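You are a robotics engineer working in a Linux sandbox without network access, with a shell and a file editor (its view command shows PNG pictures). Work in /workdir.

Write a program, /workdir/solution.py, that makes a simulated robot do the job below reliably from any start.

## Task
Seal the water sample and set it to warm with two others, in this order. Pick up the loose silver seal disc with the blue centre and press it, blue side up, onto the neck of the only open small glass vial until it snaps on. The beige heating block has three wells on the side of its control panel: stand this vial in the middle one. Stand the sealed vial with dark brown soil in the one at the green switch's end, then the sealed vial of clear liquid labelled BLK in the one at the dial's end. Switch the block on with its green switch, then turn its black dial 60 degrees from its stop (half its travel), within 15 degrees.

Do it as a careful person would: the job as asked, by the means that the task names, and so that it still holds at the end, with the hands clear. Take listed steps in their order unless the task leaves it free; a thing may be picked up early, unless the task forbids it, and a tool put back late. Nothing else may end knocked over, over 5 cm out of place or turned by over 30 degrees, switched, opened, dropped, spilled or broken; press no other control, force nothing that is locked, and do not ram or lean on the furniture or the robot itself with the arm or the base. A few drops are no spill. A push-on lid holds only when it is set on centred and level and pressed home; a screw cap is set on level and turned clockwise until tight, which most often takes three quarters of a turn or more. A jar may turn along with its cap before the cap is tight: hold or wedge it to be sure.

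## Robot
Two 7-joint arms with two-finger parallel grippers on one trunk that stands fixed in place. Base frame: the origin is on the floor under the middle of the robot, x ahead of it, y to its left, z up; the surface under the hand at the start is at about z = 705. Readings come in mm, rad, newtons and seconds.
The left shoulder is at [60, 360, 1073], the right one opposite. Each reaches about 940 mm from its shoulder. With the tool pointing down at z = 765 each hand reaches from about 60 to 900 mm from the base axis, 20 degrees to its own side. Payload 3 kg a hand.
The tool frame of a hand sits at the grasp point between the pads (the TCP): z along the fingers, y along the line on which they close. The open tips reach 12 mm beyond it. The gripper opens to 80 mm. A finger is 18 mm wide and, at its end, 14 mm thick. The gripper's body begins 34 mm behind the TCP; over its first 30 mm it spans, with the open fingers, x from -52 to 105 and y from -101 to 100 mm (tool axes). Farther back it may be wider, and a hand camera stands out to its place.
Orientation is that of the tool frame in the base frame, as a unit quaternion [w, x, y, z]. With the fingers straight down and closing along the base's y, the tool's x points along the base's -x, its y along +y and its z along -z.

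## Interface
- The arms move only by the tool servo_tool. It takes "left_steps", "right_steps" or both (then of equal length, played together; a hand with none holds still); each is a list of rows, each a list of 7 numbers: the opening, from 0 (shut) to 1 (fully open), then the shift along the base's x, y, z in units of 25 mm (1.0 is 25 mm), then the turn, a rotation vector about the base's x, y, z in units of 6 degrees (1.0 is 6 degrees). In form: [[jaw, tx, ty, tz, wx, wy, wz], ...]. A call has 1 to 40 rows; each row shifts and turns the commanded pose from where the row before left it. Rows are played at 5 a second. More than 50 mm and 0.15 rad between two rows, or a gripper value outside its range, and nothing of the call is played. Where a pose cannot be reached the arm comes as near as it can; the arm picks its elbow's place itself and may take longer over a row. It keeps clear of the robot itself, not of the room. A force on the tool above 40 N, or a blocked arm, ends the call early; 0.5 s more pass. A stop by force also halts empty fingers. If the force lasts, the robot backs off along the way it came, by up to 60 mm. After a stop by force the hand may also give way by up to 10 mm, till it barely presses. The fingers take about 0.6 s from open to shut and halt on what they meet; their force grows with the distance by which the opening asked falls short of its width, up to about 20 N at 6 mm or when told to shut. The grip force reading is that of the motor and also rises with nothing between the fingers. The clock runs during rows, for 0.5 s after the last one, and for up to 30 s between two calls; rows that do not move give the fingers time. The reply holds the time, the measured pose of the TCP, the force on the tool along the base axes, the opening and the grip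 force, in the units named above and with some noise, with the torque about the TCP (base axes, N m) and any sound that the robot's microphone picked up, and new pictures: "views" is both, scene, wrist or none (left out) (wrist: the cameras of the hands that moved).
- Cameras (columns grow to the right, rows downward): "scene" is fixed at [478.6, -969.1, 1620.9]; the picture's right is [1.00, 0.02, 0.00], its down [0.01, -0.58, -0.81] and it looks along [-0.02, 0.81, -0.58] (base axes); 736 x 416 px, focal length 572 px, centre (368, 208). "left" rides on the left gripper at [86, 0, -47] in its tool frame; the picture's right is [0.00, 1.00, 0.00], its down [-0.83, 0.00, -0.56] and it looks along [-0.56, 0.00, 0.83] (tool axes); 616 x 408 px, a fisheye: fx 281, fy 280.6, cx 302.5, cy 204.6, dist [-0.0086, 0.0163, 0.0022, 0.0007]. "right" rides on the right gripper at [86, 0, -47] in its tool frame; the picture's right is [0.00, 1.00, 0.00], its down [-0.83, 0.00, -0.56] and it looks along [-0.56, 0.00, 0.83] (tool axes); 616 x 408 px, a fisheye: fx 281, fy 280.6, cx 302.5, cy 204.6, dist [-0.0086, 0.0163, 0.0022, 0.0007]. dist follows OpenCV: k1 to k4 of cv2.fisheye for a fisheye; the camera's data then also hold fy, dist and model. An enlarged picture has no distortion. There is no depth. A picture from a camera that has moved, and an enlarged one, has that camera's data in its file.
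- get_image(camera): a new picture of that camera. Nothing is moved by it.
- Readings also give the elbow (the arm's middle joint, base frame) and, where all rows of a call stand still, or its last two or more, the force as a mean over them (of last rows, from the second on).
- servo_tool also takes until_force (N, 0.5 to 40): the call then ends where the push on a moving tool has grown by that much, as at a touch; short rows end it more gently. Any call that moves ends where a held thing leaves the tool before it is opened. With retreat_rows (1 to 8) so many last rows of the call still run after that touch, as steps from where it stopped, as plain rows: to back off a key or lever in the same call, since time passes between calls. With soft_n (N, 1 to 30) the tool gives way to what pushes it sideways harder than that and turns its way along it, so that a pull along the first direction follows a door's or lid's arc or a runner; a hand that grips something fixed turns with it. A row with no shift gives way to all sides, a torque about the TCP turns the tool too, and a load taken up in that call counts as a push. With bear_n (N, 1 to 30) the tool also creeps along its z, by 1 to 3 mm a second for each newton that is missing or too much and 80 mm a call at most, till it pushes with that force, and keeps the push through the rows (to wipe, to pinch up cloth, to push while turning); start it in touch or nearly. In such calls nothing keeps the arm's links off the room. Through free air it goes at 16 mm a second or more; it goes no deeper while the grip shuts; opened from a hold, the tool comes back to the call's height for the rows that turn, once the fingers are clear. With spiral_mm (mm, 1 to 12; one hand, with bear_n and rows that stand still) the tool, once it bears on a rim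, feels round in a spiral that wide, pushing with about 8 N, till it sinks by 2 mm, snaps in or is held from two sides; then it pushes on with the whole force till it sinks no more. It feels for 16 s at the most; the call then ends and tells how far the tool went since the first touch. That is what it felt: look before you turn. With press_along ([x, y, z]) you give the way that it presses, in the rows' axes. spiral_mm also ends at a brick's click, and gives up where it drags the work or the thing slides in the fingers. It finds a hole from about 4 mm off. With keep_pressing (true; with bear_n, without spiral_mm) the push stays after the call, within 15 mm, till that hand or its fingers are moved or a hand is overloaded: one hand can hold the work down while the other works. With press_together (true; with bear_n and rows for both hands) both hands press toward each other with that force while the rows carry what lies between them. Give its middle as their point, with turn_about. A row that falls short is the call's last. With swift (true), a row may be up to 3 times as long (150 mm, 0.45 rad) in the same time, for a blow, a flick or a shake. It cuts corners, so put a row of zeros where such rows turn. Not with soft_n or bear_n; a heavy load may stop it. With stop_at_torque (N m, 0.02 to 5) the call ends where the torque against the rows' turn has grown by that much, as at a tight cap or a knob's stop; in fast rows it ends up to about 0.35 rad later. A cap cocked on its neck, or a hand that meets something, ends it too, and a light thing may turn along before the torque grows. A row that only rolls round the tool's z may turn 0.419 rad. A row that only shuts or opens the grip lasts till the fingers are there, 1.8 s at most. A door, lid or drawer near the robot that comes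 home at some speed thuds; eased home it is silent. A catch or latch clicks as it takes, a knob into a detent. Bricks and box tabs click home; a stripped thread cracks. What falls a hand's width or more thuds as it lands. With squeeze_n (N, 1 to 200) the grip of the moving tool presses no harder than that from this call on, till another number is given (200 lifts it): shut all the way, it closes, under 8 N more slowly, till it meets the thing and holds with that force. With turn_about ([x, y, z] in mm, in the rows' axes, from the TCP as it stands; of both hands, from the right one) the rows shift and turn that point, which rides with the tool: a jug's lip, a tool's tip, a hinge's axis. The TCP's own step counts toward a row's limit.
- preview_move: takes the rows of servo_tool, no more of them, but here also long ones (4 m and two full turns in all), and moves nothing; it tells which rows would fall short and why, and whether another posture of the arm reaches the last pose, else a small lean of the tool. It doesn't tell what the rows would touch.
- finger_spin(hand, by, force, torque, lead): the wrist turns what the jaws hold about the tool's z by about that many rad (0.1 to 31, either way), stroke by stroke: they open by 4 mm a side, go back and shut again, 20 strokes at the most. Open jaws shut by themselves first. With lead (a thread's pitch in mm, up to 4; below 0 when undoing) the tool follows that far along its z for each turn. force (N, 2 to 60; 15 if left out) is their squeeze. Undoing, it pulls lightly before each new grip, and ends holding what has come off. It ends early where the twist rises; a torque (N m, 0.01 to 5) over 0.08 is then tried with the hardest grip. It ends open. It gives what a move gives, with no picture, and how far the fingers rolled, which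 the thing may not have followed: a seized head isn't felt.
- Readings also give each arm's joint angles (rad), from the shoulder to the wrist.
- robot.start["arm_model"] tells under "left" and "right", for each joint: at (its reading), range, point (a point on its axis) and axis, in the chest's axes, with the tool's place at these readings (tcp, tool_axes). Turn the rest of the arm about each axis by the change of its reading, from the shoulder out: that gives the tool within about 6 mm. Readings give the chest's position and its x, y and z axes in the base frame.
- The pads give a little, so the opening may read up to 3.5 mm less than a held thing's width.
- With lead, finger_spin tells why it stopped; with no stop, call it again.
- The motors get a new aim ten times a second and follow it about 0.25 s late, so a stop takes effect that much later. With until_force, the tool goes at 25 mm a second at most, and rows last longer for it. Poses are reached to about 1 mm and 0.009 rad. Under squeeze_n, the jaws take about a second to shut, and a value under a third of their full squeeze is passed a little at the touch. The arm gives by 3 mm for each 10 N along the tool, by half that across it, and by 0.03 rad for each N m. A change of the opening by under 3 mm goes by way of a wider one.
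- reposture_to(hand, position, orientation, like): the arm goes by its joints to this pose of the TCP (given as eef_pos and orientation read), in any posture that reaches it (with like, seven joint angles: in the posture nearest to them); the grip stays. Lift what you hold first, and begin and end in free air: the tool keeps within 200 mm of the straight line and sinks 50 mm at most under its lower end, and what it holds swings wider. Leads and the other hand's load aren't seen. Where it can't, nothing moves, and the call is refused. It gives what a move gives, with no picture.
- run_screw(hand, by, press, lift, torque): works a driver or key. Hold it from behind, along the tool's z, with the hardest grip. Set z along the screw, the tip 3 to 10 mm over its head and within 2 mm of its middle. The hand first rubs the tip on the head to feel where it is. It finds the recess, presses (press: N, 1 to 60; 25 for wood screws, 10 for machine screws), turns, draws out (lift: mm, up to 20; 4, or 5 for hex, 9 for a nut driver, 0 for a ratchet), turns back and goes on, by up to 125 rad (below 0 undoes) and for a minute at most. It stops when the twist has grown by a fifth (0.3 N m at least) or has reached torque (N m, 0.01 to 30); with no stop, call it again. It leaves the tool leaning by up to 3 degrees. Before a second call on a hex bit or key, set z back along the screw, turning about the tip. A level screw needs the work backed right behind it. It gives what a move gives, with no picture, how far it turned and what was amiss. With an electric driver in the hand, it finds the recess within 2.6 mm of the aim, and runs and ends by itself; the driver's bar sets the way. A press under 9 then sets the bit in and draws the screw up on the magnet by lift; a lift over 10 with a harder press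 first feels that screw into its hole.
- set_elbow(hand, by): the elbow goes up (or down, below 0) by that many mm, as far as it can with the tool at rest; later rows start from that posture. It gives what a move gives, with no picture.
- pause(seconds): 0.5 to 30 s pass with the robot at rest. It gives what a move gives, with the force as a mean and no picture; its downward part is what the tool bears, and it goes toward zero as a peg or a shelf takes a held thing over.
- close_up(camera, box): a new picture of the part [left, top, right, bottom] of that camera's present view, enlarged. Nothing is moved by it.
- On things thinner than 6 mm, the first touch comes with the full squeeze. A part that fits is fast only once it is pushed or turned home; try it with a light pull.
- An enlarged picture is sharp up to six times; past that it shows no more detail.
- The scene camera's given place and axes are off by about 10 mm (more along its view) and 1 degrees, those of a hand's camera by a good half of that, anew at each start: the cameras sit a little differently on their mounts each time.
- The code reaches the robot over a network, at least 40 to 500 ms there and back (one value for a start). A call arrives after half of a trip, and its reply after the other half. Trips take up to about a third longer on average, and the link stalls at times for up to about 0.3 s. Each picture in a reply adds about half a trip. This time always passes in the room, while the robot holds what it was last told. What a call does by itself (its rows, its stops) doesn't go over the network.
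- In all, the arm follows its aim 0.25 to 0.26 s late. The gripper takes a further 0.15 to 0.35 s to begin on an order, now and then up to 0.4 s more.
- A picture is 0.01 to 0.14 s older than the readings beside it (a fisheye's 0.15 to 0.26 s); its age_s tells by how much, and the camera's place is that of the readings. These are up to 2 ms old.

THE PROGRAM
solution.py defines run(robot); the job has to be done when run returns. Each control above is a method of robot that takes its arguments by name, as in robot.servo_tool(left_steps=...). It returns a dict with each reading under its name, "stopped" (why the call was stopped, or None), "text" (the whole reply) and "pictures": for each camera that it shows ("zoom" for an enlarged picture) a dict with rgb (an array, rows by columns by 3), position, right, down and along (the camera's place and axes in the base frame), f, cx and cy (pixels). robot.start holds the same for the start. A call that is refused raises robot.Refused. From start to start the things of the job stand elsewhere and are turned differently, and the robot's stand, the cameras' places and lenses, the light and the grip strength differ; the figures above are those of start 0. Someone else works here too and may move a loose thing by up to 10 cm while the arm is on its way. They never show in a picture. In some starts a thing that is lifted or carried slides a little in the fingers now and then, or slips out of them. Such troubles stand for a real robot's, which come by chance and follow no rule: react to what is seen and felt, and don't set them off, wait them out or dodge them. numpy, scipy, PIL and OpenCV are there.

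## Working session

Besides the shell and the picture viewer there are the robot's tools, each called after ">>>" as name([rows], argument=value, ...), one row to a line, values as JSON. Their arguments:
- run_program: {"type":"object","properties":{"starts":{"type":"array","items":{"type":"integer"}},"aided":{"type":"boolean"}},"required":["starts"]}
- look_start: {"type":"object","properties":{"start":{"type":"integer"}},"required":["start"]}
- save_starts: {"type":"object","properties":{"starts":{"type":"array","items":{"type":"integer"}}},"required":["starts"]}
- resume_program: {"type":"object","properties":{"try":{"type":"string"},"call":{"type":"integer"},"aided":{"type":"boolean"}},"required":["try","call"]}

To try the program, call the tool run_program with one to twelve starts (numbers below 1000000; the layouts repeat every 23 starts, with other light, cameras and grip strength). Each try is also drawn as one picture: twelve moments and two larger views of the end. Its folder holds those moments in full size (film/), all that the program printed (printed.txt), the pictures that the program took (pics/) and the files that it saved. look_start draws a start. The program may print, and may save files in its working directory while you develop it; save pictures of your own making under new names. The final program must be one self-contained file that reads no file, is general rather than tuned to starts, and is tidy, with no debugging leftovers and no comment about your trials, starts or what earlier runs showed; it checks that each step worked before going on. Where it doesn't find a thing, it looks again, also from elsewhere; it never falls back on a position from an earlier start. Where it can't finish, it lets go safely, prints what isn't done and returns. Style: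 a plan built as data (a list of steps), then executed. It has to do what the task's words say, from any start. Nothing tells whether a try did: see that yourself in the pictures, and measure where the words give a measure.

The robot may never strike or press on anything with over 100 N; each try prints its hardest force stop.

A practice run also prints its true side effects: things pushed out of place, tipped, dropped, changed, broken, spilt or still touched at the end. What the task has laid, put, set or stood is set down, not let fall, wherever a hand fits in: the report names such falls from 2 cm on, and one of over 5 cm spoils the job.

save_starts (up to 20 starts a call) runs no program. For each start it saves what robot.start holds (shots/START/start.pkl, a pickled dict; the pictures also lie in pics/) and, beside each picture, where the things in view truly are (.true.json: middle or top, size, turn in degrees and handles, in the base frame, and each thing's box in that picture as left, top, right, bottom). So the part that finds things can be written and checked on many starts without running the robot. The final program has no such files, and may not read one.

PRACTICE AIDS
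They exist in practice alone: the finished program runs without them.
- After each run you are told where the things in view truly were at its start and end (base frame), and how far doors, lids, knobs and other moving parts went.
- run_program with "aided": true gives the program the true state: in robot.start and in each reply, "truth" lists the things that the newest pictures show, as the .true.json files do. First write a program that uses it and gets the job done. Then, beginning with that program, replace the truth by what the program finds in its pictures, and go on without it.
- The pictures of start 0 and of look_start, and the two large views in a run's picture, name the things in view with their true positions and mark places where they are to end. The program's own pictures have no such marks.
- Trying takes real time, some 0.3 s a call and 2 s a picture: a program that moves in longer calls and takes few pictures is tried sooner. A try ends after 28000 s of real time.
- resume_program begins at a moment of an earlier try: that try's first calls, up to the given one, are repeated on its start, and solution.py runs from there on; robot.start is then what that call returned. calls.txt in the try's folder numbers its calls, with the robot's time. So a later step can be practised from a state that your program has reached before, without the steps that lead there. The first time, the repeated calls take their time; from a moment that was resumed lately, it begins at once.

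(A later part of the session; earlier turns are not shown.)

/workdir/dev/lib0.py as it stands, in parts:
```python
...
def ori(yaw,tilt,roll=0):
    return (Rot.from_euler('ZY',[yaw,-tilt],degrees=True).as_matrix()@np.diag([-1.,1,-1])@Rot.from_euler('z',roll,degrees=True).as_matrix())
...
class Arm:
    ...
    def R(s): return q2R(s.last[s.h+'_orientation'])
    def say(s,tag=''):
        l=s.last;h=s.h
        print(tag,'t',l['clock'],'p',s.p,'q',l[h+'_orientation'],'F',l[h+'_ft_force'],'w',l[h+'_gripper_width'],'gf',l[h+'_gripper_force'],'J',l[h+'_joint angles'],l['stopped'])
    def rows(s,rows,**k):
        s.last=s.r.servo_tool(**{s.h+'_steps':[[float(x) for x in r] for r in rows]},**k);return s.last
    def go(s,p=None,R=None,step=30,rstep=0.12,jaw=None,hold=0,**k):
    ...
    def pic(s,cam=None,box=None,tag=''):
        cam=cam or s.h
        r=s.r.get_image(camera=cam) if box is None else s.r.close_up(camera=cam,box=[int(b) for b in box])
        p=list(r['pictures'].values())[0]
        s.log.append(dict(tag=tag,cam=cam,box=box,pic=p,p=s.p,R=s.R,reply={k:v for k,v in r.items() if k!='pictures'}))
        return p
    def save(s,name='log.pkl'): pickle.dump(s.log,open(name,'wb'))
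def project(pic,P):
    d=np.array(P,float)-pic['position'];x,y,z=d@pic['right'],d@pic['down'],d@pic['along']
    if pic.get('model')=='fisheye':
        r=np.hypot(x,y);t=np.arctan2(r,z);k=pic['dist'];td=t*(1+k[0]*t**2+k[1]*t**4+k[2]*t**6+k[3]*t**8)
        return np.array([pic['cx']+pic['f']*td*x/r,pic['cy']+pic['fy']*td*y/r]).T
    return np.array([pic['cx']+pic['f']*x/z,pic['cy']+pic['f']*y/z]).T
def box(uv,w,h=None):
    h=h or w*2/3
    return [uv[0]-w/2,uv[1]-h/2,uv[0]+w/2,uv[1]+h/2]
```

View /workdir/tmp/a.png

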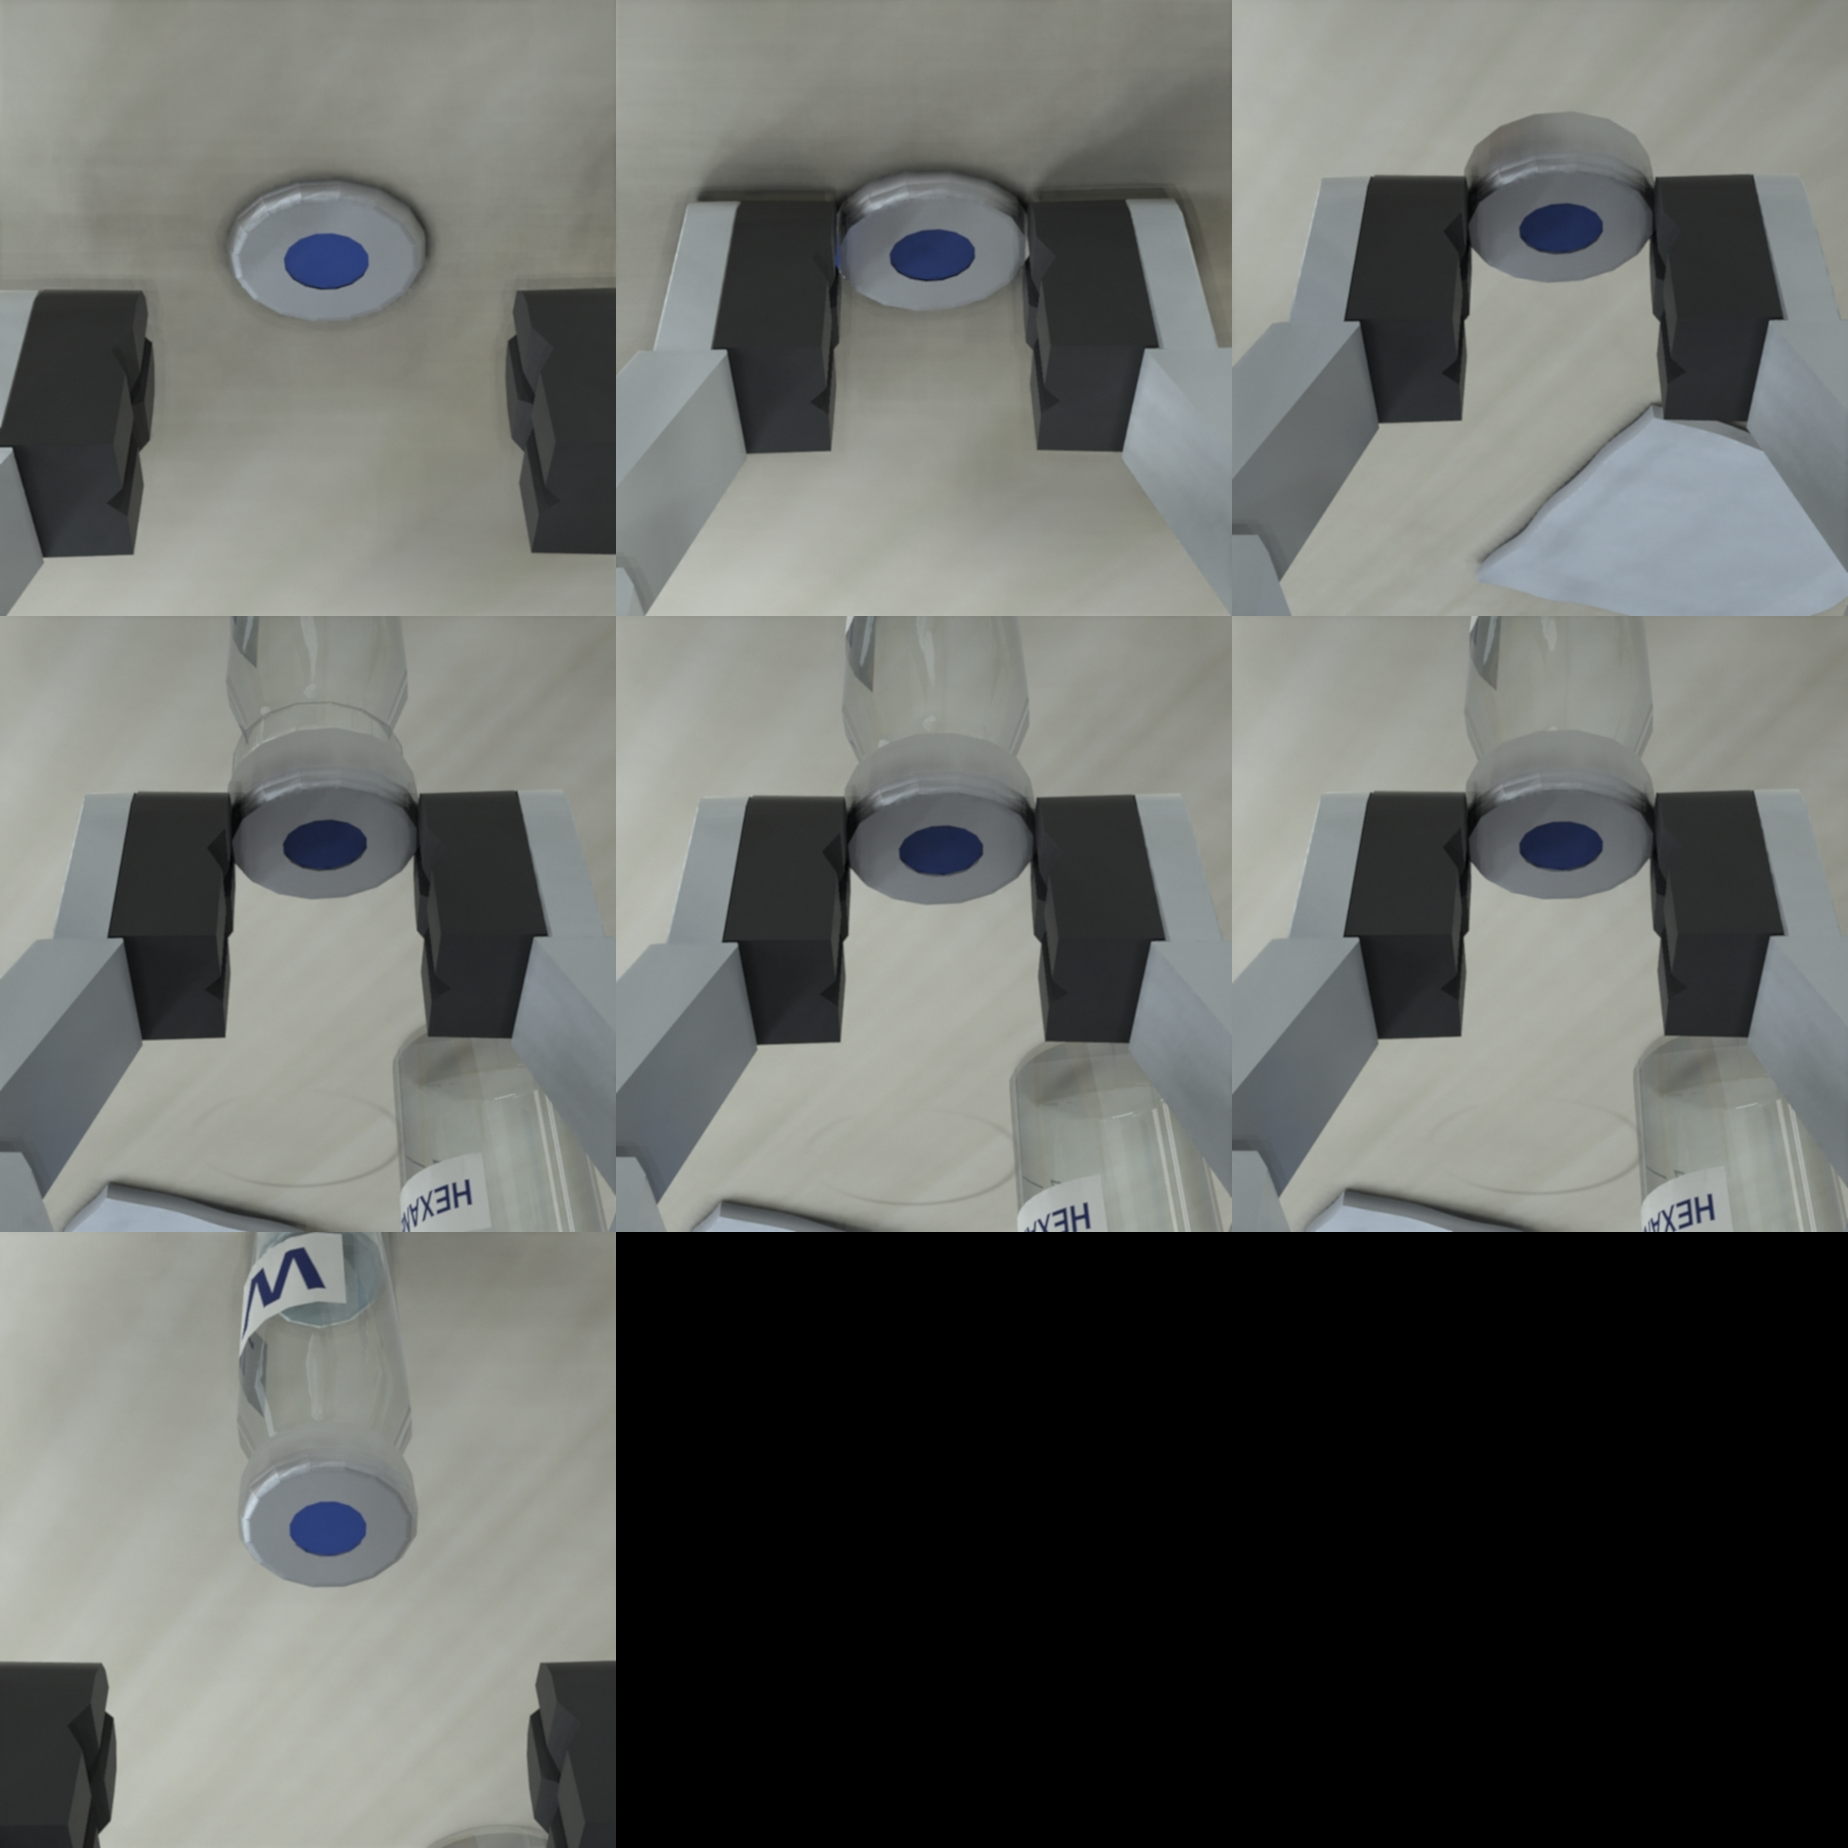

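```bash
cd /workdir; cat runs/004_start0/calls.txt | tr '\n' ';'
cat > dev/e3.py <<'E'
def run(robot):
    L=Arm(robot,'left');L.jaw=0
    L.last=robot.pause(seconds=.5)
    def mv(d,n=1,hold=0,**k):
        p=L.p;R=L.R;d=np.array(d,float)
        L.rows([[0,*(d/n/25),0,0,0]]*n+[[0]*7]*hold,**k)
        print('cmd',d,n,hold,k,'got',L.p-p,'rot',np.degrees(Rot.from_matrix(L.R@R.T).as_rotvec()),'p',L.p,L.last['left_joint angles'],L.last['clock'])
    for i in range(3): mv([0,0,0],hold=2)
    for d in [[.5,0,0]]*4+[[-.5,0,0]]*4+[[0,.5,0]]*4+[[0,-.5,0]]*4+[[0,0,-.5]]*4+[[0,0,.5]]*4: mv(d)
    for i in range(2): mv([0,0,0],hold=10)
    for d in [[0,0,-10],[0,0,10]]*2: mv(d,10)
    for d in [[0,0,-10],[0,0,10]]*2: mv(d,1)
    for d in [[0,0,-10],[0,0,10]]*2: mv(d,5,until_force=5)
    for d in [[0,0,-3]]*5+[[0,0,3]]*5: mv(d,2)
E
cat dev/lib0.py dev/e3.py > solution.py
```

```text
1 3.1 s servo_tool;2 6.2 s servo_tool;3 9.8 s servo_tool;4 11.6 s pause;5 13.7 s servo_tool;6 15.5 s pause;7 17.4 s servo_tool;8 19.0 s servo_tool;9 20.6 s servo_tool;10 21.0 s get_image;11 21.5 s close_up;12 25.0 s servo_tool;13 26.8 s pause;14 28.9 s servo_tool;15 29.2 s get_image;16 29.7 s close_up;17 32.1 s servo_tool;18 32.5 s get_image;19 33.0 s close_up;20 35.4 s servo_tool;21 37.0 s servo_tool;22 38.7 s servo_tool;23 39.0 s get_image;24 39.5 s close_up;25 41.5 s servo_tool;26 41.9 s get_image;27 42.4 s close_up;28 44.2 s servo_tool;29 45.8 s servo_tool;30 47.5 s servo_tool;31 49.1 s servo_tool;32 50.8 s servo_tool;33 52.4 s servo_tool;34 54.0 s servo_tool;35 55.7 s servo_tool;36 56.0 s get_image;37 56.5 s close_up;38 59.9 s servo_tool;39 61.7 s servo_tool;40 62.0 s get_image;41 62.5 s close_up;
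```

>>> resume_program(try="runs/004_start0", call=20)

```text
start 0: the program ran to its end; ended at 107 s after 52 calls; force stops 0; side effects: hs open/cap is still touched; picture: runs/005_start0/film.png
truly, at the start (base frame, mm): uncrimped water vial middle [430.0, -70.0, 742.0], turned -90.0 degrees; middle front block well top [831.0, 110.0, 791.0], turned -90.0 degrees; uncrimped soil vial middle [430.0, 100.0, 742.0], turned -90.0 degrees; left front block well top [831.0, 152.0, 791.0], turned -90.0 degrees; blank headspace vial middle [463.0, 262.0, 743.0], turned 147.0 degrees; right front block well top [831.0, 68.0, 791.0], turned -90.0 degrees; heating block switch middle [744.0, 182.0, 747.0], turned to -7.0 degrees (shut -7.0, open 7.0); block temperature dial middle [742.0, 50.0, 752.0], turned to 0.0 degrees (shut 0.0, open 120.0); crimper lever middle [861.0, -178.0, 1029.0], turned to -0.0 degrees (shut 0.0, open 60.0); crimper jaw middle [810.0, -150.0, 838.0], slid to -0.0 (shut 0.0, open 27.0); solvent beaker middle [580.0, -230.0, 741.0], turned -90.0 degrees; yellow tube cap middle [584.0, 274.0, 803.0], turned -84.0 degrees; headspace vial middle [618.0, -62.0, 747.0], turned -107.0 degrees; headspace vial middle [618.0, -26.0, 747.0], turned -94.0 degrees; dispenser plunger middle [870.0, -380.0, 1007.0], slid to -0.0 (shut 0.0, open 28.0); crimp cap middle [430.0, 100.0, 782.0], turned -90.0 degrees
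truly, at the end (base frame, mm): uncrimped water vial middle [430.0, -70.0, 742.0], turned -90.0 degrees; middle front block well top [831.0, 110.0, 791.0], turned -90.0 degrees; uncrimped soil vial middle [430.0, 100.0, 742.0], turned -90.0 degrees; left front block well top [831.0, 152.0, 791.0], turned -90.0 degrees; blank headspace vial middle [463.0, 262.0, 743.0], turned 147.0 degrees; right front block well top [831.0, 68.0, 791.0], turned -90.0 degrees; heating block switch middle [744.0, 182.0, 747.0], turned to -7.0 degrees (shut -7.0, open 7.0); block temperature dial middle [742.0, 50.0, 752.0], turned to 0.0 degrees (shut 0.0, open 120.0); crimp cap middle [430.0, -70.0, 812.0], turned -92.0 degrees; crimp cap middle [430.0, 100.0, 782.0], turned -90.0 degrees; crimped oil vial middle [582.0, 10.0, 747.0], turned -104.0 degrees; headspace vial middle [618.0, -62.0, 747.0], turned -107.0 degrees; headspace vial middle [618.0, -26.0, 747.0], turned -94.0 degrees; headspace rack middle [600.0, 10.0, 722.0], turned -90.0 degrees; headspace vial middle [618.0, 46.0, 747.0], turned -68.0 degrees; solvent beaker middle [580.0, -230.0, 741.0], turned -90.0 degrees
truly, parts that move: heating block switch turns from -7 (shut) to 7 (open) degrees: -7 at the start, -7 to -7 on the way, -7 at the end; block temperature dial turns from 0 (shut) to 120 (open) degrees: 0 at the start, 0 to 0 on the way, 0 at the end; crimper lever turns from 0 (shut) to 60 (open) degrees: -0 at the start, -0 to -0 on the way, -0 at the end; crimper jaw slides from 0 (shut) to 27 (open) mm: -0 at the start, -0 to -0 on the way, -0 at the end; dispenser plunger slides from 0 (shut) to 28 (open) mm: -0 at the start, -0 to -0 on the way, -0 at the end
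3] rot [0. 0. 0.] p [429.8 -69.9 811.8] [0.524, 0.513, 0.319, 2.14, -0.312, 0.532, 0.031] 83.8
cmd [ 0.  0. 10.] 1 0 {} got [1.1 0.6 8.8] rot [0. 0. 0.] p [430.9 -69.3 820.6] [0.517, 0.494, 0.328, 2.142, -0.3, 0.552, 0.023] 84.8
cmd [  0.   0. -10.] 1 0 {} got [-1.3 -0.5 -9.1] rot [0. 0. 0.] p [429.6 -69.8 811.5] [0.525, 0.513, 0.318, 2.142, -0.312, 0.532, 0.033] 85.8
cmd [ 0.  0. 10.] 1 0 {} got [1.3 1.1 9.8] rot [0. 0. 0.] p [430.9 -68.7 821.3] [0.515, 0.49, 0.328, 2.145, -0.3, 0.55, 0.021] 86.8
cmd [  0.   0. -10.] 5 0 {'until_force': 5} got [ 0.2 -2.1 -9.8] rot [0. 0. 0.] p [431.1 -70.8 811.5] [0.525, 0.517, 0.318, 2.133, -0.312, 0.536, 0.031] 88.7
cmd [ 0.  0. 10.] 5 0 {'until_force': 5} got [-1.3  0.9 10.3] rot [0. 0. 0.] p [429.8 -69.9 821.8] [0.517, 0.49, 0.328, 2.143, -0.3, 0.552, 0.023] 90.5
cmd [  0.   0. -10.] 5 0 {'until_force': 5} got [ -0.5  -0.2 -11. ] rot [0. 0. 0.] p [429.3 -70.1 810.8] [0.527, 0.515, 0.318, 2.14, -0.312, 0.532, 0.033] 92.3
cmd [ 0.  0. 10.] 5 0 {'until_force': 5} got [ 1.9  0.6 12.2] rot [0. 0. 0.] p [431.2 -69.5 823. ] [0.515, 0.489, 0.33, 2.142, -0.298, 0.553, 0.021] 94.2
cmd [ 0.  0. -3.] 2 0 {} got [ 0.2 -0.2 -5.4] rot [0. 0. 0.] p [431.4 -69.7 817.6] [0.52, 0.501, 0.325, 2.138, -0.305, 0.546, 0.024] 95.4
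cmd [ 0.  0. -3.] 2 0 {} got [ 0.2 -0.1 -2.5] rot [0. 0. 0.] p [431.6 -69.8 815.1] [0.522, 0.508, 0.321, 2.136, -0.307, 0.541, 0.026] 96.7
cmd [ 0.  0. -3.] 2 0 {} got [-1.2  0.  -2.7] rot [0. 0. 0.] p [430.4 -69.8 812.4] [0.525, 0.511, 0.318, 2.138, -0.311, 0.534, 0.031] 97.9
cmd [ 0.  0. -3.] 2 0 {} got [ 0.7  0.4 -3.6] rot [0. 0. 0.] p [431.1 -69.4 808.8] [0.527, 0.52, 0.314, 2.135, -0.314, 0.531, 0.031] 99.1
cmd [ 0.  0. -3.] 2 0 {} got [-0.9 -0.1 -3.3] rot [0. 0. 0.] p [430.2 -69.5 805.5] [0.531, 0.527, 0.311, 2.136, -0.319, 0.524, 0.037] 100.4
cmd [0. 0. 3.] 2 0 {} got [ 0.9 -1.   3.5] rot [0. 0. 0.] p [431.1 -70.5 809. ] [0.527, 0.522, 0.314, 2.133, -0.316, 0.531, 0.033] 101.6
cmd [0. 0. 3.] 2 0 {} got [-0.9  0.9  3.9] rot [0. 0. 0.] p [430.2 -69.6 812.9] [0.524, 0.51, 0.319, 2.14, -0.311, 0.536, 0.03] 102.8
cmd [0. 0. 3.] 2 0 {} got [ 0.1 -0.7  3.2] rot [0. 0. 0.] p [430.3 -70.3 816.1] [0.522, 0.504, 0.323, 2.14, -0.307, 0.543, 0.028] 104.1
cmd [0. 0. 3.] 2 0 {} got [-0.2  0.4  3.1] rot [0. 0. 0.] p [430.1 -69.9 819.2] [0.52, 0.496, 0.326, 2.142, -0.302, 0.548, 0.024] 105.3
cmd [0. 0. 3.] 2 0 {} got [ 0.  -0.2  2.8] rot [0. 0. 0.] p [430.1 -70.1 822. ] [0.517, 0.49, 0.328, 2.143, -0.298, 0.552, 0.023] 106.6
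```

```bash
cd /workdir; cat runs/005_start0/printed.txt | cut -c1-200 | head -34
```

```text
cmd [0. 0. 0.] 1 2 {} got [0. 0. 0.] rot [0. 0. 0.] p [429.8 -68.9 822.2] [0.515, 0.487, 0.33, 2.147, -0.298, 0.552, 0.023] 37.5
cmd [0. 0. 0.] 1 2 {} got [0. 0. 0.] rot [0. 0. 0.] p [429.8 -68.9 822.2] [0.515, 0.487, 0.33, 2.147, -0.298, 0.552, 0.023] 38.9
cmd [0. 0. 0.] 1 2 {} got [0.  0.1 0. ] rot [0. 0. 0.] p [429.8 -68.8 822.2] [0.515, 0.487, 0.33, 2.147, -0.298, 0.552, 0.023] 40.4
cmd [0.5 0.  0. ] 1 0 {} got [1.1 0.  0.2] rot [0. 0. 0.] p [430.9 -68.8 822.4] [0.513, 0.489, 0.33, 2.143, -0.298, 0.552, 0.019] 41.4
cmd [0.5 0.  0. ] 1 0 {} got [ 1.3  0.  -0.1] rot [0. 0. 0.] p [432.2 -68.8 822.3] [0.513, 0.49, 0.33, 2.142, -0.298, 0.553, 0.019] 42.4
cmd [0.5 0.  0. ] 1 0 {} got [-0.2 -0.8 -0.1] rot [0. 0. 0.] p [432.  -69.6 822.2] [0.515, 0.492, 0.33, 2.14, -0.298, 0.555, 0.019] 43.5
cmd [0.5 0.  0. ] 1 0 {} got [ 1.1 -0.1  0.1] rot [0. 0. 0.] p [433.1 -69.7 822.3] [0.513, 0.494, 0.328, 2.136, -0.298, 0.555, 0.017] 44.5
cmd [-0.5  0.   0. ] 1 0 {} got [0.  0.  0.1] rot [0. 0. 0.] p [433.1 -69.7 822.4] [0.515, 0.492, 0.328, 2.136, -0.298, 0.555, 0.019] 45.5
cmd [-0.5  0.   0. ] 1 0 {} got [-1.1  0.  -0.1] rot [0. 0. 0.] p [432.  -69.7 822.3] [0.515, 0.492, 0.328, 2.14, -0.298, 0.555, 0.019] 46.6
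cmd [-0.5  0.   0. ] 1 0 {} got [-1.2 -0.1 -0.1] rot [0. 0. 0.] p [430.8 -69.8 822.2] [0.517, 0.49, 0.33, 2.142, -0.298, 0.553, 0.021] 47.7
cmd [-0.5  0.   0. ] 1 0 {} got [ 0.1 -1.   0. ] rot [0. 0. 0.] p [430.9 -70.8 822.2] [0.517, 0.492, 0.33, 2.138, -0.298, 0.555, 0.023] 48.7
cmd [0.  0.5 0. ] 1 0 {} got [0.1 1.  0.1] rot [0. 0. 0.] p [431.  -69.8 822.3] [0.515, 0.49, 0.33, 2.142, -0.298, 0.553, 0.021] 49.8
cmd [0.  0.5 0. ] 1 0 {} got [ 0.  -0.1 -0.1] rot [0. 0. 0.] p [431.  -69.9 822.2] [0.515, 0.49, 0.33, 2.142, -0.298, 0.553, 0.021] 50.8
cmd [0.  0.5 0. ] 1 0 {} got [-1.2  1.3  0.3] rot [0. 0. 0.] p [429.8 -68.6 822.5] [0.515, 0.487, 0.33, 2.147, -0.298, 0.552, 0.021] 51.8
cmd [0.  0.5 0. ] 1 0 {} got [ 0.1  1.  -0.4] rot [0. 0. 0.] p [429.9 -67.6 822.1] [0.513, 0.485, 0.33, 2.15, -0.298, 0.55, 0.021] 52.9
cmd [ 0.  -0.5  0. ] 1 0 {} got [ 0.2 -1.1 -0.9] rot [0. 0. 0.] p [430.1 -68.7 821.2] [0.517, 0.49, 0.328, 2.147, -0.3, 0.55, 0.023] 53.9
cmd [ 0.  -0.5  0. ] 1 0 {} got [-0.2 -1.1  0. ] rot [0. 0. 0.] p [429.9 -69.8 821.2] [0.517, 0.49, 0.328, 2.143, -0.3, 0.552, 0.024] 54.9
cmd [ 0.  -0.5  0. ] 1 0 {} got [ 1.1 -1.1  0.1] rot [0. 0. 0.] p [431.  -70.9 821.3] [0.518, 0.494, 0.328, 2.138, -0.3, 0.553, 0.023] 56.0
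cmd [ 0.  -0.5  0. ] 1 0 {} got [ 0.1 -0.1  0.1] rot [0. 0. 0.] p [431.1 -71.  821.4] [0.518, 0.494, 0.328, 2.138, -0.3, 0.553, 0.023] 57.0
cmd [ 0.   0.  -0.5] 1 0 {} got [0. 0. 0.] rot [0. 0. 0.] p [431.1 -71.  821.4] [0.518, 0.494, 0.328, 2.138, -0.3, 0.553, 0.023] 58.0
cmd [ 0.   0.  -0.5] 1 0 {} got [-0.1  0.5 -1.2] rot [0. 0. 0.] p [431.  -70.5 820.2] [0.518, 0.497, 0.326, 2.138, -0.302, 0.552, 0.024] 59.1
cmd [ 0.   0.  -0.5] 1 0 {} got [0.1 0.  0.2] rot [0. 0. 0.] p [431.1 -70.5 820.4] [0.518, 0.496, 0.328, 2.138, -0.302, 0.552, 0.024] 60.1
cmd [ 0.   0.  -0.5] 1 0 {} got [-0.2 -0.1 -1.5] rot [0. 0. 0.] p [430.9 -70.6 818.9] [0.52, 0.499, 0.326, 2.138, -0.304, 0.55, 0.024] 61.1
cmd [0.  0.  0.5] 1 0 {} got [0.  0.  0.2] rot [0. 0. 0.] p [430.9 -70.6 819.1] [0.52, 0.499, 0.326, 2.138, -0.304, 0.55, 0.024] 62.2
cmd [0.  0.  0.5] 1 0 {} got [0.  0.5 1.6] rot [0. 0. 0.] p [430.9 -70.1 820.7] [0.517, 0.494, 0.328, 2.14, -0.3, 0.552, 0.023] 63.2
cmd [0.  0.  0.5] 1 0 {} got [-0.1  0.  -0.1] rot [0. 0. 0.] p [430.8 -70.1 820.6] [0.517, 0.494, 0.328, 2.14, -0.3, 0.552, 0.023] 64.3
cmd [0.  0.  0.5] 1 0 {} got [-0.4  0.2  0.5] rot [0. 0. 0.] p [430.4 -69.9 821.1] [0.517, 0.492, 0.328, 2.142, -0.3, 0.552, 0.023] 65.3
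cmd [0. 0. 0.] 1 10 {} got [ 0.  -0.1  0.1] rot [0. 0. 0.] p [430.4 -70.  821.2] [0.517, 0.492, 0.328, 2.142, -0.3, 0.552, 0.023] 68.3
cmd [0. 0. 0.] 1 10 {} got [0. 0. 0.] rot [0. 0. 0.] p [430.4 -70.  821.2] [0.517, 0.492, 0.328, 2.142, -0.3, 0.552, 0.023] 71.4
cmd [  0.   0. -10.] 10 0 {} got [ 0.   0.  -9.5] rot [0. 0. 0.] p [430.4 -70.  811.7] [0.525, 0.513, 0.318, 2.138, -0.312, 0.534, 0.031] 74.2
cmd [ 0.  0. 10.] 10 0 {} got [-0.6 -0.2  9.8] rot [0. 0. 0.] p [429.8 -70.2 821.5] [0.518, 0.49, 0.328, 2.143, -0.3, 0.552, 0.024] 77.0
cmd [  0.   0. -10.] 10 0 {} got [  0.7   0.1 -10. ] rot [0. 0. 0.] p [430.5 -70.1 811.5] [0.525, 0.515, 0.318, 2.138, -0.312, 0.532, 0.031] 79.9
cmd [ 0.  0. 10.] 10 0 {} got [-0.9  0.5  9.6] rot [0. 0. 0.] p [429.6 -69.6 821.1] [0.517, 0.49, 0.328, 2.145, -0.3, 0.55, 0.024] 82.7
cmd [  0.   0. -10.] 1 0 {} got [ 0.2 -0.3 -9.3] rot [0. 0. 0.] p [429.8 -69.9 811.8] [0.524, 0.513, 0.319, 2.14, -0.312, 0.532, 0.031] 83.8
```

```bash
cd /workdir; cat >> dev/lib0.py <<'E'
def extra(r):
    return [l for l in r['text'].split('\n') if not l.startswith(('left','right','chest','clock'))]
def settle(L,p,R=None,tol=0.5,n=8):
    p=np.array(p,float)
    for i in range(n):
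        e=p-L.p
        if np.linalg.norm(e[:2])<tol and abs(e[2])<1: break
        g=1 if np.linalg.norm(e)>2.5 else 0.6
        w=np.zeros(3) if R is None else np.degrees(Rot.from_matrix(R@L.R.T).as_rotvec())*0.5
        k=int(np.linalg.norm(e)/15)+1
        L.rows([[L.jaw,*(g*e/25/k),*(w/6/k)]]*k)
    print('settled',i,L.p-p)
def truth(r,name):
    return [(t.get('centre'),t.get('tilt'),t.get('foot_top_z')) for t in r.get('truth',[]) if name in t['name']]
E
cat > dev/e4.py <<'E'
def run(robot):
    L=Arm(robot,'left');L.jaw=0
    L.last=robot.pause(seconds=.5)
    R0=ori(-60,0,0)
    for off in [4,3,2.5,2,1.5,1,0]:
        settle(L,[430+off*.5,-70-off*.866,796],R0)
        L.rows([[0,0,0,-1/25,0,0,0]]*12,until_force=10);L.say('press %s'%off);print(extra(L.last))
        snap='snap' in L.last['text']
        L.last=robot.pause(seconds=1);L.say('p');print(extra(L.last))
        L.pic();print(truth(L.log[-1]['reply'],'water'),truth(L.log[-1]['reply'],'crimp cap'))
        if snap or 'snap' in L.last['text']: break
        L.rows([[0,0,0,2/25,0,0,0]]*2)
    L.rows([[0,0,0,2/25,0,0,0]]*5);L.say('lift');print(extra(L.last))
    L.pic();print(truth(L.log[-1]['reply'],'water'),truth(L.log[-1]['reply'],'crimp cap'))
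    L.rows([[0,0,0,-1/25,0,0,0]]*15,until_force=3);L.say('down');print(extra(L.last))
    for i in range(12):
        L.rows([[0,0,0,-1/25,0,0,0]]);L.say('press');print(extra(L.last),L.last['left_moment'])
        if L.last['left_ft_force'][2]>28 or 'pop' in L.last['text']: break
    L.pic();print(truth(L.log[-1]['reply'],'water'),truth(L.log[-1]['reply'],'crimp cap'))
    L.rows([[0,0,0,2/25,0,0,0]]*10);L.say('lift');print(extra(L.last))
    L.pic();print(truth(L.log[-1]['reply'],'water'),truth(L.log[-1]['reply'],'crimp cap'))
E
cat dev/lib0.py dev/e4.py > solution.py
```

```text
(no output)
```

>>> resume_program(try="runs/004_start0", call=20, aided=true)

```text
start 0: the program ran to its end; ended at 141 s after 82 calls; force stops 0; side effects: hs open is still touched; hs open/cap is still touched; picture: runs/006_start0/film.png
truly, at the start (base frame, mm): uncrimped water vial middle [430.0, -70.0, 742.0], turned -90.0 degrees; middle front block well top [831.0, 110.0, 791.0], turned -90.0 degrees; uncrimped soil vial middle [430.0, 100.0, 742.0], turned -90.0 degrees; left front block well top [831.0, 152.0, 791.0], turned -90.0 degrees; blank headspace vial middle [463.0, 262.0, 743.0], turned 147.0 degrees; right front block well top [831.0, 68.0, 791.0], turned -90.0 degrees; heating block switch middle [744.0, 182.0, 747.0], turned to -7.0 degrees (shut -7.0, open 7.0); block temperature dial middle [742.0, 50.0, 752.0], turned to 0.0 degrees (shut 0.0, open 120.0); crimper lever middle [861.0, -178.0, 1029.0], turned to -0.0 degrees (shut 0.0, open 60.0); crimper jaw middle [810.0, -150.0, 838.0], slid to -0.0 (shut 0.0, open 27.0); solvent beaker middle [580.0, -230.0, 741.0], turned -90.0 degrees; yellow tube cap middle [584.0,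 274.0, 803.0], turned -84.0 degrees; headspace vial middle [618.0, -62.0, 747.0], turned -107.0 degrees; headspace vial middle [618.0, -26.0, 747.0], turned -94.0 degrees; dispenser plunger middle [870.0, -380.0, 1007.0], slid to -0.0 (shut 0.0, open 28.0); crimp cap middle [430.0, 100.0, 782.0], turned -90.0 degrees
truly, at the end (base frame, mm): uncrimped water vial middle [429.0, -72.0, 755.0], turned -88.0 degrees; middle front block well top [831.0, 110.0, 791.0], turned -90.0 degrees; uncrimped soil vial middle [430.0, 100.0, 742.0], turned -90.0 degrees; left front block well top [831.0, 152.0, 791.0], turned -90.0 degrees; right front block well top [831.0, 68.0, 791.0], turned -90.0 degrees; heating block switch middle [744.0, 182.0, 747.0], turned to -7.0 degrees (shut -7.0, open 7.0); block temperature dial middle [742.0, 50.0, 752.0], turned to 0.0 degrees (shut 0.0, open 120.0); crimp cap middle [429.0, -71.0, 794.0], turned -96.0 degrees; crimped oil vial middle [582.0, 10.0, 747.0], turned -104.0 degrees; headspace vial middle [618.0, -62.0, 747.0], turned -107.0 degrees; headspace vial middle [618.0, -26.0, 747.0], turned -94.0 degrees; headspace rack middle [600.0, 10.0, 722.0], turned -90.0 degrees; solvent beaker middle [580.0, -230.0, 741.0], turned -90.0 degrees; headspace vial middle [618.0, 46.0, 747.0], turned -68.0 degrees; headspace vial middle [618.0, 82.0, 747.0], turned -105.0 degrees; orange-capped sample tube middle [584.0, 242.0, 759.0], turned -100.0 degrees
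truly, parts that move: heating block switch turns from -7 (shut) to 7 (open) degrees: -7 at the start, -7 to -7 on the way, -7 at the end; block temperature dial turns from 0 (shut) to 120 (open) degrees: 0 at the start, 0 to 0 on the way, 0 at the end; crimper lever turns from 0 (shut) to 60 (open) degrees: -0 at the start, -0 to -0 on the way, -0 at the end; crimper jaw slides from 0 (shut) to 27 (open) mm: -0 at the start, -0 to -0 on the way, -0 at the end; dispenser plunger slides from 0 (shut) to 28 (open) mm: -0 at the start, -0 to -0 on the way, -0 at the end
, 3.3] w 19.6 gf 20.2 J [0.543, 0.559, 0.297, 2.128, -0.335, 0.496, 0.047] None
[] [0.0, -0.03, 0.03]
press t 126.7 p [430.  -71.2 792.6] q [0.002, 0.5, 0.866, 0.001] F [-0.5, -0.7, 2.8] w 19.6 gf 19.9 J [0.543, 0.559, 0.297, 2.128, -0.335, 0.496, 0.047] None
[] [0.0, -0.01, 0.0]
press t 127.7 p [430.2 -71.4 792.3] q [0.002, 0.5, 0.866, 0.001] F [-0.2, -0.4, 4.4] w 19.6 gf 20.5 J [0.545, 0.559, 0.295, 2.126, -0.335, 0.496, 0.047] None
[] [-0.02, -0.01, 0.02]
press t 128.7 p [430.4 -71.2 792.3] q [0.003, 0.5, 0.866, 0.0] F [-0.5, -0.5, 7.3] w 19.6 gf 19.8 J [0.543, 0.559, 0.295, 2.128, -0.335, 0.494, 0.045] None
[] [-0.02, 0.0, 0.02]
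press t 129.8 p [430.1 -71.5 792.2] q [0.003, 0.5, 0.866, 0.0] F [-0.2, 1.2, 8.8] w 19.7 gf 20.1 J [0.545, 0.56, 0.295, 2.128, -0.337, 0.492, 0.049] None
[] [0.02, 0.01, -0.02]
press t 130.8 p [429.9 -71.3 792.2] q [0.003, 0.5, 0.866, 0.0] F [-1.1, 0.4, 10.0] w 19.7 gf 20.0 J [0.545, 0.559, 0.295, 2.128, -0.339, 0.49, 0.049] None
[] [0.01, -0.01, 0.0]
press t 131.8 p [430.  -71.5 792.1] q [0.004, 0.5, 0.866, 0.0] F [0.2, -0.4, 12.3] w 19.7 gf 19.7 J [0.546, 0.56, 0.293, 2.128, -0.339, 0.489, 0.049] None
[] [-0.03, 0.02, -0.02]
press t 132.9 p [430.2 -71.7 792. ] q [0.004, 0.5, 0.866, 0.0] F [-0.4, 0.3, 15.9] w 19.7 gf 19.8 J [0.546, 0.56, 0.293, 2.128, -0.339, 0.489, 0.049] None
[] [0.0, 0.02, -0.02]
press t 133.9 p [430.4 -71.6 792. ] q [0.005, 0.5, 0.866, -0.001] F [0.3, 1.2, 16.9] w 19.7 gf 19.4 J [0.545, 0.56, 0.293, 2.128, -0.339, 0.487, 0.049] None
[] [-0.04, 0.0, 0.0]
press t 134.9 p [430.7 -72.2 791.8] q [0.005, 0.5, 0.866, -0.001] F [-0.5, 1.8, 17.5] w 19.7 gf 20.3 J [0.546, 0.562, 0.293, 2.126, -0.339, 0.489, 0.049] None
[] [-0.01, 0.0, -0.01]
press t 136.0 p [430.5 -72.6 791.8] q [0.005, 0.5, 0.866, 0.0] F [-0.9, 1.9, 19.5] w 19.7 gf 19.9 J [0.548, 0.562, 0.291, 2.126, -0.34, 0.489, 0.052] None
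[] [0.04, 0.03, -0.02]
press t 137.0 p [430.3 -72.  787.8] q [0.004, 0.5, 0.866, 0.0] F [-0.3, 0.1, 13.3] w 20.1 gf 20.2 J [0.55, 0.571, 0.29, 2.122, -0.342, 0.483, 0.052] None
['heard: snap'] [0.0, 0.0, 0.02]
[([430.0, -72.0, 742.0], 0, [705.0, 780.0])] [([430.0, -72.0, 781.0], 0, [780.0, 783.0]), ([430.0, 100.0, 782.0], 0, [780.0, 783.0])]
lift t 140.4 p [428.9 -71.4 800.4] q [0.001, 0.5, 0.866, 0.0] F [-0.3, 0.2, 0.4] w 20.1 gf 19.9 J [0.538, 0.539, 0.305, 2.133, -0.326, 0.51, 0.042] None
[]
[([429.0, -72.0, 755.0], 0, [717.0, 793.0])] [([429.0, -71.0, 794.0], 0, [793.0, 796.0]), ([430.0, 100.0, 782.0], 0, [780.0, 783.0])]
```

```bash
cd /workdir; cat runs/006_start0/printed.txt | sed -e 's/ J \[[^]]*\]//' -e 's/stopped in row \([0-9]*\).*/STOP \1/' | cut -c1-160 | head -64
```

```text
settled 7 [ 0.    0.16 -0.1 ]
press 4 t 46.6 p [433.2 -74.8 792. ] q [0.002, 0.501, 0.865, 0.001] F [0.4, 0.2, 1.6] w 19.6 gf 19.8 STOP 11
["STOP 11
p t 48.5 p [432.1 -73.8 792.2] q [-0.003, 0.502, 0.865, -0.001] F [0.7, 0.3, 0.3] w 19.6 gf 19.9 None
[]
[([430.0, -70.0, 743.0], 0, [705.0, 780.0])] [([432.0, -74.0, 782.0], 6, [780.0, 785.0]), ([430.0, 100.0, 782.0], 0, [780.0, 783.0])]
settled 3 [ 0.3 -0.1 -0.2]
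press 3 t 56.1 p [432.5 -73.3 792.5] q [0.003, 0.498, 0.867, 0.001] F [-0.2, -0.2, -0.4] w 19.6 gf 19.8 STOP 9
["STOP 9
p t 57.9 p [431.6 -72.3 792.7] q [0.003, 0.498, 0.867, 0.0] F [-0.1, -0.3, 1.7] w 19.6 gf 20.1 None
[]
[([430.0, -70.0, 742.0], 0, [705.0, 780.0])] [([432.0, -72.0, 783.0], 5, [780.0, 785.0]), ([430.0, 100.0, 782.0], 0, [780.0, 783.0])]
settled 0 [ 0.15 -0.13 -0.6 ]
press 2.5 t 62.5 p [433.2 -73.  792.3] q [0.003, 0.498, 0.867, 0.001] F [0.4, 0.1, 0.4] w 19.6 gf 20.0 STOP 10
["STOP 10
p t 64.3 p [433.  -71.9 792.4] q [0.003, 0.498, 0.867, 0.0] F [-0.3, 0.1, -0.4] w 19.6 gf 20.0 None
[]
[([430.0, -70.0, 742.0], 0, [705.0, 780.0])] [([433.0, -72.0, 782.0], 5, [780.0, 785.0]), ([430.0, 100.0, 782.0], 0, [780.0, 783.0])]
settled 1 [-0.1  -0.37  0.2 ]
press 2 t 70.2 p [431.6 -72.5 793. ] q [0.001, 0.498, 0.867, -0.002] F [0.6, 0.3, 2.3] w 19.6 gf 20.3 STOP 11
["STOP 11
p t 72.0 p [430.4 -71.2 792.6] q [0.001, 0.498, 0.867, -0.002] F [-0.2, 0.2, 2.6] w 19.6 gf 19.7 None
[]
[([430.0, -71.0, 743.0], 1, [705.0, 780.0])] [([431.0, -71.0, 783.0], 5, [780.0, 785.0]), ([430.0, 100.0, 782.0], 0, [780.0, 783.0])]
settled 7 [-0.75  0.1   0.4 ]
press 1.5 t 84.9 p [430.6 -71.6 792.7] q [0.002, 0.5, 0.866, -0.003] F [0.7, 0.0, 1.4] w 19.6 gf 19.7 STOP 10
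["STOP 10
p t 86.7 p [429.6 -71.9 792.7] q [0.002, 0.5, 0.866, -0.003] F [0.7, -0.2, 2.3] w 19.6 gf 19.8 None
[]
[([430.0, -71.0, 742.0], 0, [705.0, 780.0])] [([430.0, -72.0, 783.0], 5, [780.0, 785.0]), ([430.0, 100.0, 782.0], 0, [780.0, 783.0])]
settled 7 [ 0.7   0.37 -0.6 ]
press 1 t 99.8 p [431.5 -71.3 792.7] q [0.004, 0.5, 0.866, -0.003] F [-0.5, -0.3, 2.7] w 19.6 gf 19.9 STOP 11
["STOP 11
p t 101.6 p [431.4 -70.3 792.5] q [0.004, 0.5, 0.866, -0.003] F [-0.7, 0.4, 3.1] w 19.6 gf 19.7 None
[]
[([431.0, -71.0, 743.0], 1, [705.0, 780.0])] [([432.0, -71.0, 783.0], 5, [780.0, 785.0]), ([430.0, 100.0, 782.0], 0, [780.0, 783.0])]
settled 7 [ 0.2 -0.9 -0.3]
press 0 t 114.7 p [430.8 -72.  792.8] q [0.002, 0.5, 0.866, 0.001] F [-0.2, 0.4, 1.6] w 19.6 gf 20.0 STOP 11
["STOP 11
p t 116.5 p [429.7 -71.7 792.7] q [0.002, 0.5, 0.866, 0.001] F [0.6, 0.2, 2.1] w 19.6 gf 19.5 None
[]
[([430.0, -71.0, 742.0], 0, [705.0, 780.0])] [([430.0, -72.0, 783.0], 5, [780.0, 785.0]), ([430.0, 100.0, 782.0], 0, [780.0, 783.0])]
lift t 120.1 p [429.5 -71.5 805.8] q [0.001, 0.5, 0.866, 0.0] F [-0.5, 0.5, -0.1] w 19.6 gf 19.8 None
[]
[([430.0, -71.0, 742.0], 0, [705.0, 780.0])] [([429.0, -72.0, 796.0], 5, [794.0, 798.0]), ([430.0, 100.0, 782.0], 0, [780.0, 783.0])]
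down t 124.6 p [429.9 -71.9 793. ] q [0.002, 0.5, 0.866, 0.001] F [0.4, -0.5, 1.6] w 19.6 gf 20.5 STOP 15
["STOP 15
press t 125.6 p [430.1 -71.1 792.6] q [0.002, 0.5, 0.866, 0.001] F [-0.4, -0.3, 3.3] w 19.6 gf 20.2 None
[] [0.0, -0.03, 0.03]
press t 126.7 p [430.  -71.2 792.6] q [0.002, 0.5, 0.866, 0.001] F [-0.5, -0.7, 2.8] w 19.6 gf 19.9 None
[] [0.0, -0.01, 0.0]
press t 127.7 p [430.2 -71.4 792.3] q [0.002, 0.5, 0.866, 0.001] F [-0.2, -0.4, 4.4] w 19.6 gf 20.5 None
[] [-0.02, -0.01, 0.02]
press t 128.7 p [430.4 -71.2 792.3] q [0.003, 0.5, 0.866, 0.0] F [-0.5, -0.5, 7.3] w 19.6 gf 19.8 None
[] [-0.02, 0.0, 0.02]
press t 129.8 p [430.1 -71.5 792.2] q [0.003, 0.5, 0.866, 0.0] F [-0.2, 1.2, 8.8] w 19.7 gf 20.1 None
[] [0.02, 0.01, -0.02]
press t 130.8 p [429.9 -71.3 792.2] q [0.003, 0.5, 0.866, 0.0] F [-1.1, 0.4, 10.0] w 19.7 gf 20.0 None
[] [0.01, -0.01, 0.0]
press t 131.8 p [430.  -71.5 792.1] q [0.004, 0.5, 0.866, 0.0] F [0.2, -0.4, 12.3] w 19.7 gf 19.7 None
[] [-0.03, 0.02, -0.02]
press t 132.9 p [430.2 -71.7 792. ] q [0.004, 0.5, 0.866, 0.0] F [-0.4, 0.3, 15.9] w 19.7 gf 19.8 None
[] [0.0, 0.02, -0.02]
press t 133.9 p [430.4 -71.6 792. ] q [0.005, 0.5, 0.866, -0.001] F [0.3, 1.2, 16.9] w 19.7 gf 19.4 None
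```

```bash
cd /workdir; cat > dev/e5.py <<'E'
def run(robot):
    L=Arm(robot,'left');Rr=Arm(robot,'right')
    s=robot.start['pictures']['scene']
    P=np.array([480,-250,1050.])
    v=P+[0,0,40]-s['position'];v/=np.linalg.norm(v)
    z=np.cross(v,s['right']);z/=np.linalg.norm(z)
    if z[2]>0: z=-z
    y=v;x=np.cross(y,z)
    R=np.c_[x,y,z]
    for roll in [0,-90]:
        Rr.go(P,R@Rot.from_euler('z',roll,degrees=True).as_matrix(),hold=3,jaw=0.28)
        Rr.pic('scene',box(project(s,P-70*z),260,147))
        Rr.pic('scene',box(project(s,P-10*z),120,68))
    Rr.save('hand.pkl')
    Rr.go([400,-480,1080],ori(0,0))
    L.last=Rr.last
    L.go([450,150,1000],ori(0,0,90))
    L.go([450,100,950],ori(-30,20,180))
    R=ori(-35,36,180);V=np.array([430,100,765.])
    L.go(V-60*R[:,2],R,jaw=.5)
    L.go(V,R,step=10);settle(L,V,R)
    p=L.pic(); L.pic(box=box(project(p,V),180,180))
    L.jaw=0;L.rows([[0]*7]*2);L.say('closed')
    L.go(V+[0,0,110],R,step=15)
    p=L.pic(); L.pic(box=box(project(p,L.p),180,180));print(truth(L.log[-1]['reply'],'soil'),L.p)
    R=ori(-5,36,180);W=np.array([831,110,791.])
    L.go(W+[0,0,85],R,step=25);settle(L,W+[0,0,66],R)
    p=L.pic(); L.pic(box=box(project(p,L.p),180,180));print(truth(L.log[-1]['reply'],'soil'),L.p)
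    L.go(W+[0,0,10],R,step=3,until_force=4);print(extra(L.last))
    p=L.pic(); L.pic(box=box(project(p,L.p),180,180));print(truth(L.log[-1]['reply'],'soil'),L.p)
    L.jaw=.35;L.rows([[.35]+[0]*6]*2);L.say('open')
    L.go(L.p-50*R[:,2],step=10)
    p=L.pic(); L.pic(box=box(project(p,W),180,180));print(truth(L.log[-1]['reply'],'soil'),L.p)
    L.save()
E
cat dev/lib0.py dev/e5.py > solution.py
cat > tmp/pr.sh <<'E'
#!/bin/bash
sed -e 's/stopped in row \([0-9]*\).*/STOP \1/' -e 's/ q \[[^]]*\]//' $1/printed.txt | cut -c1-${2:-170}
E
chmod +x tmp/pr.sh
```

```text
(no output)
```

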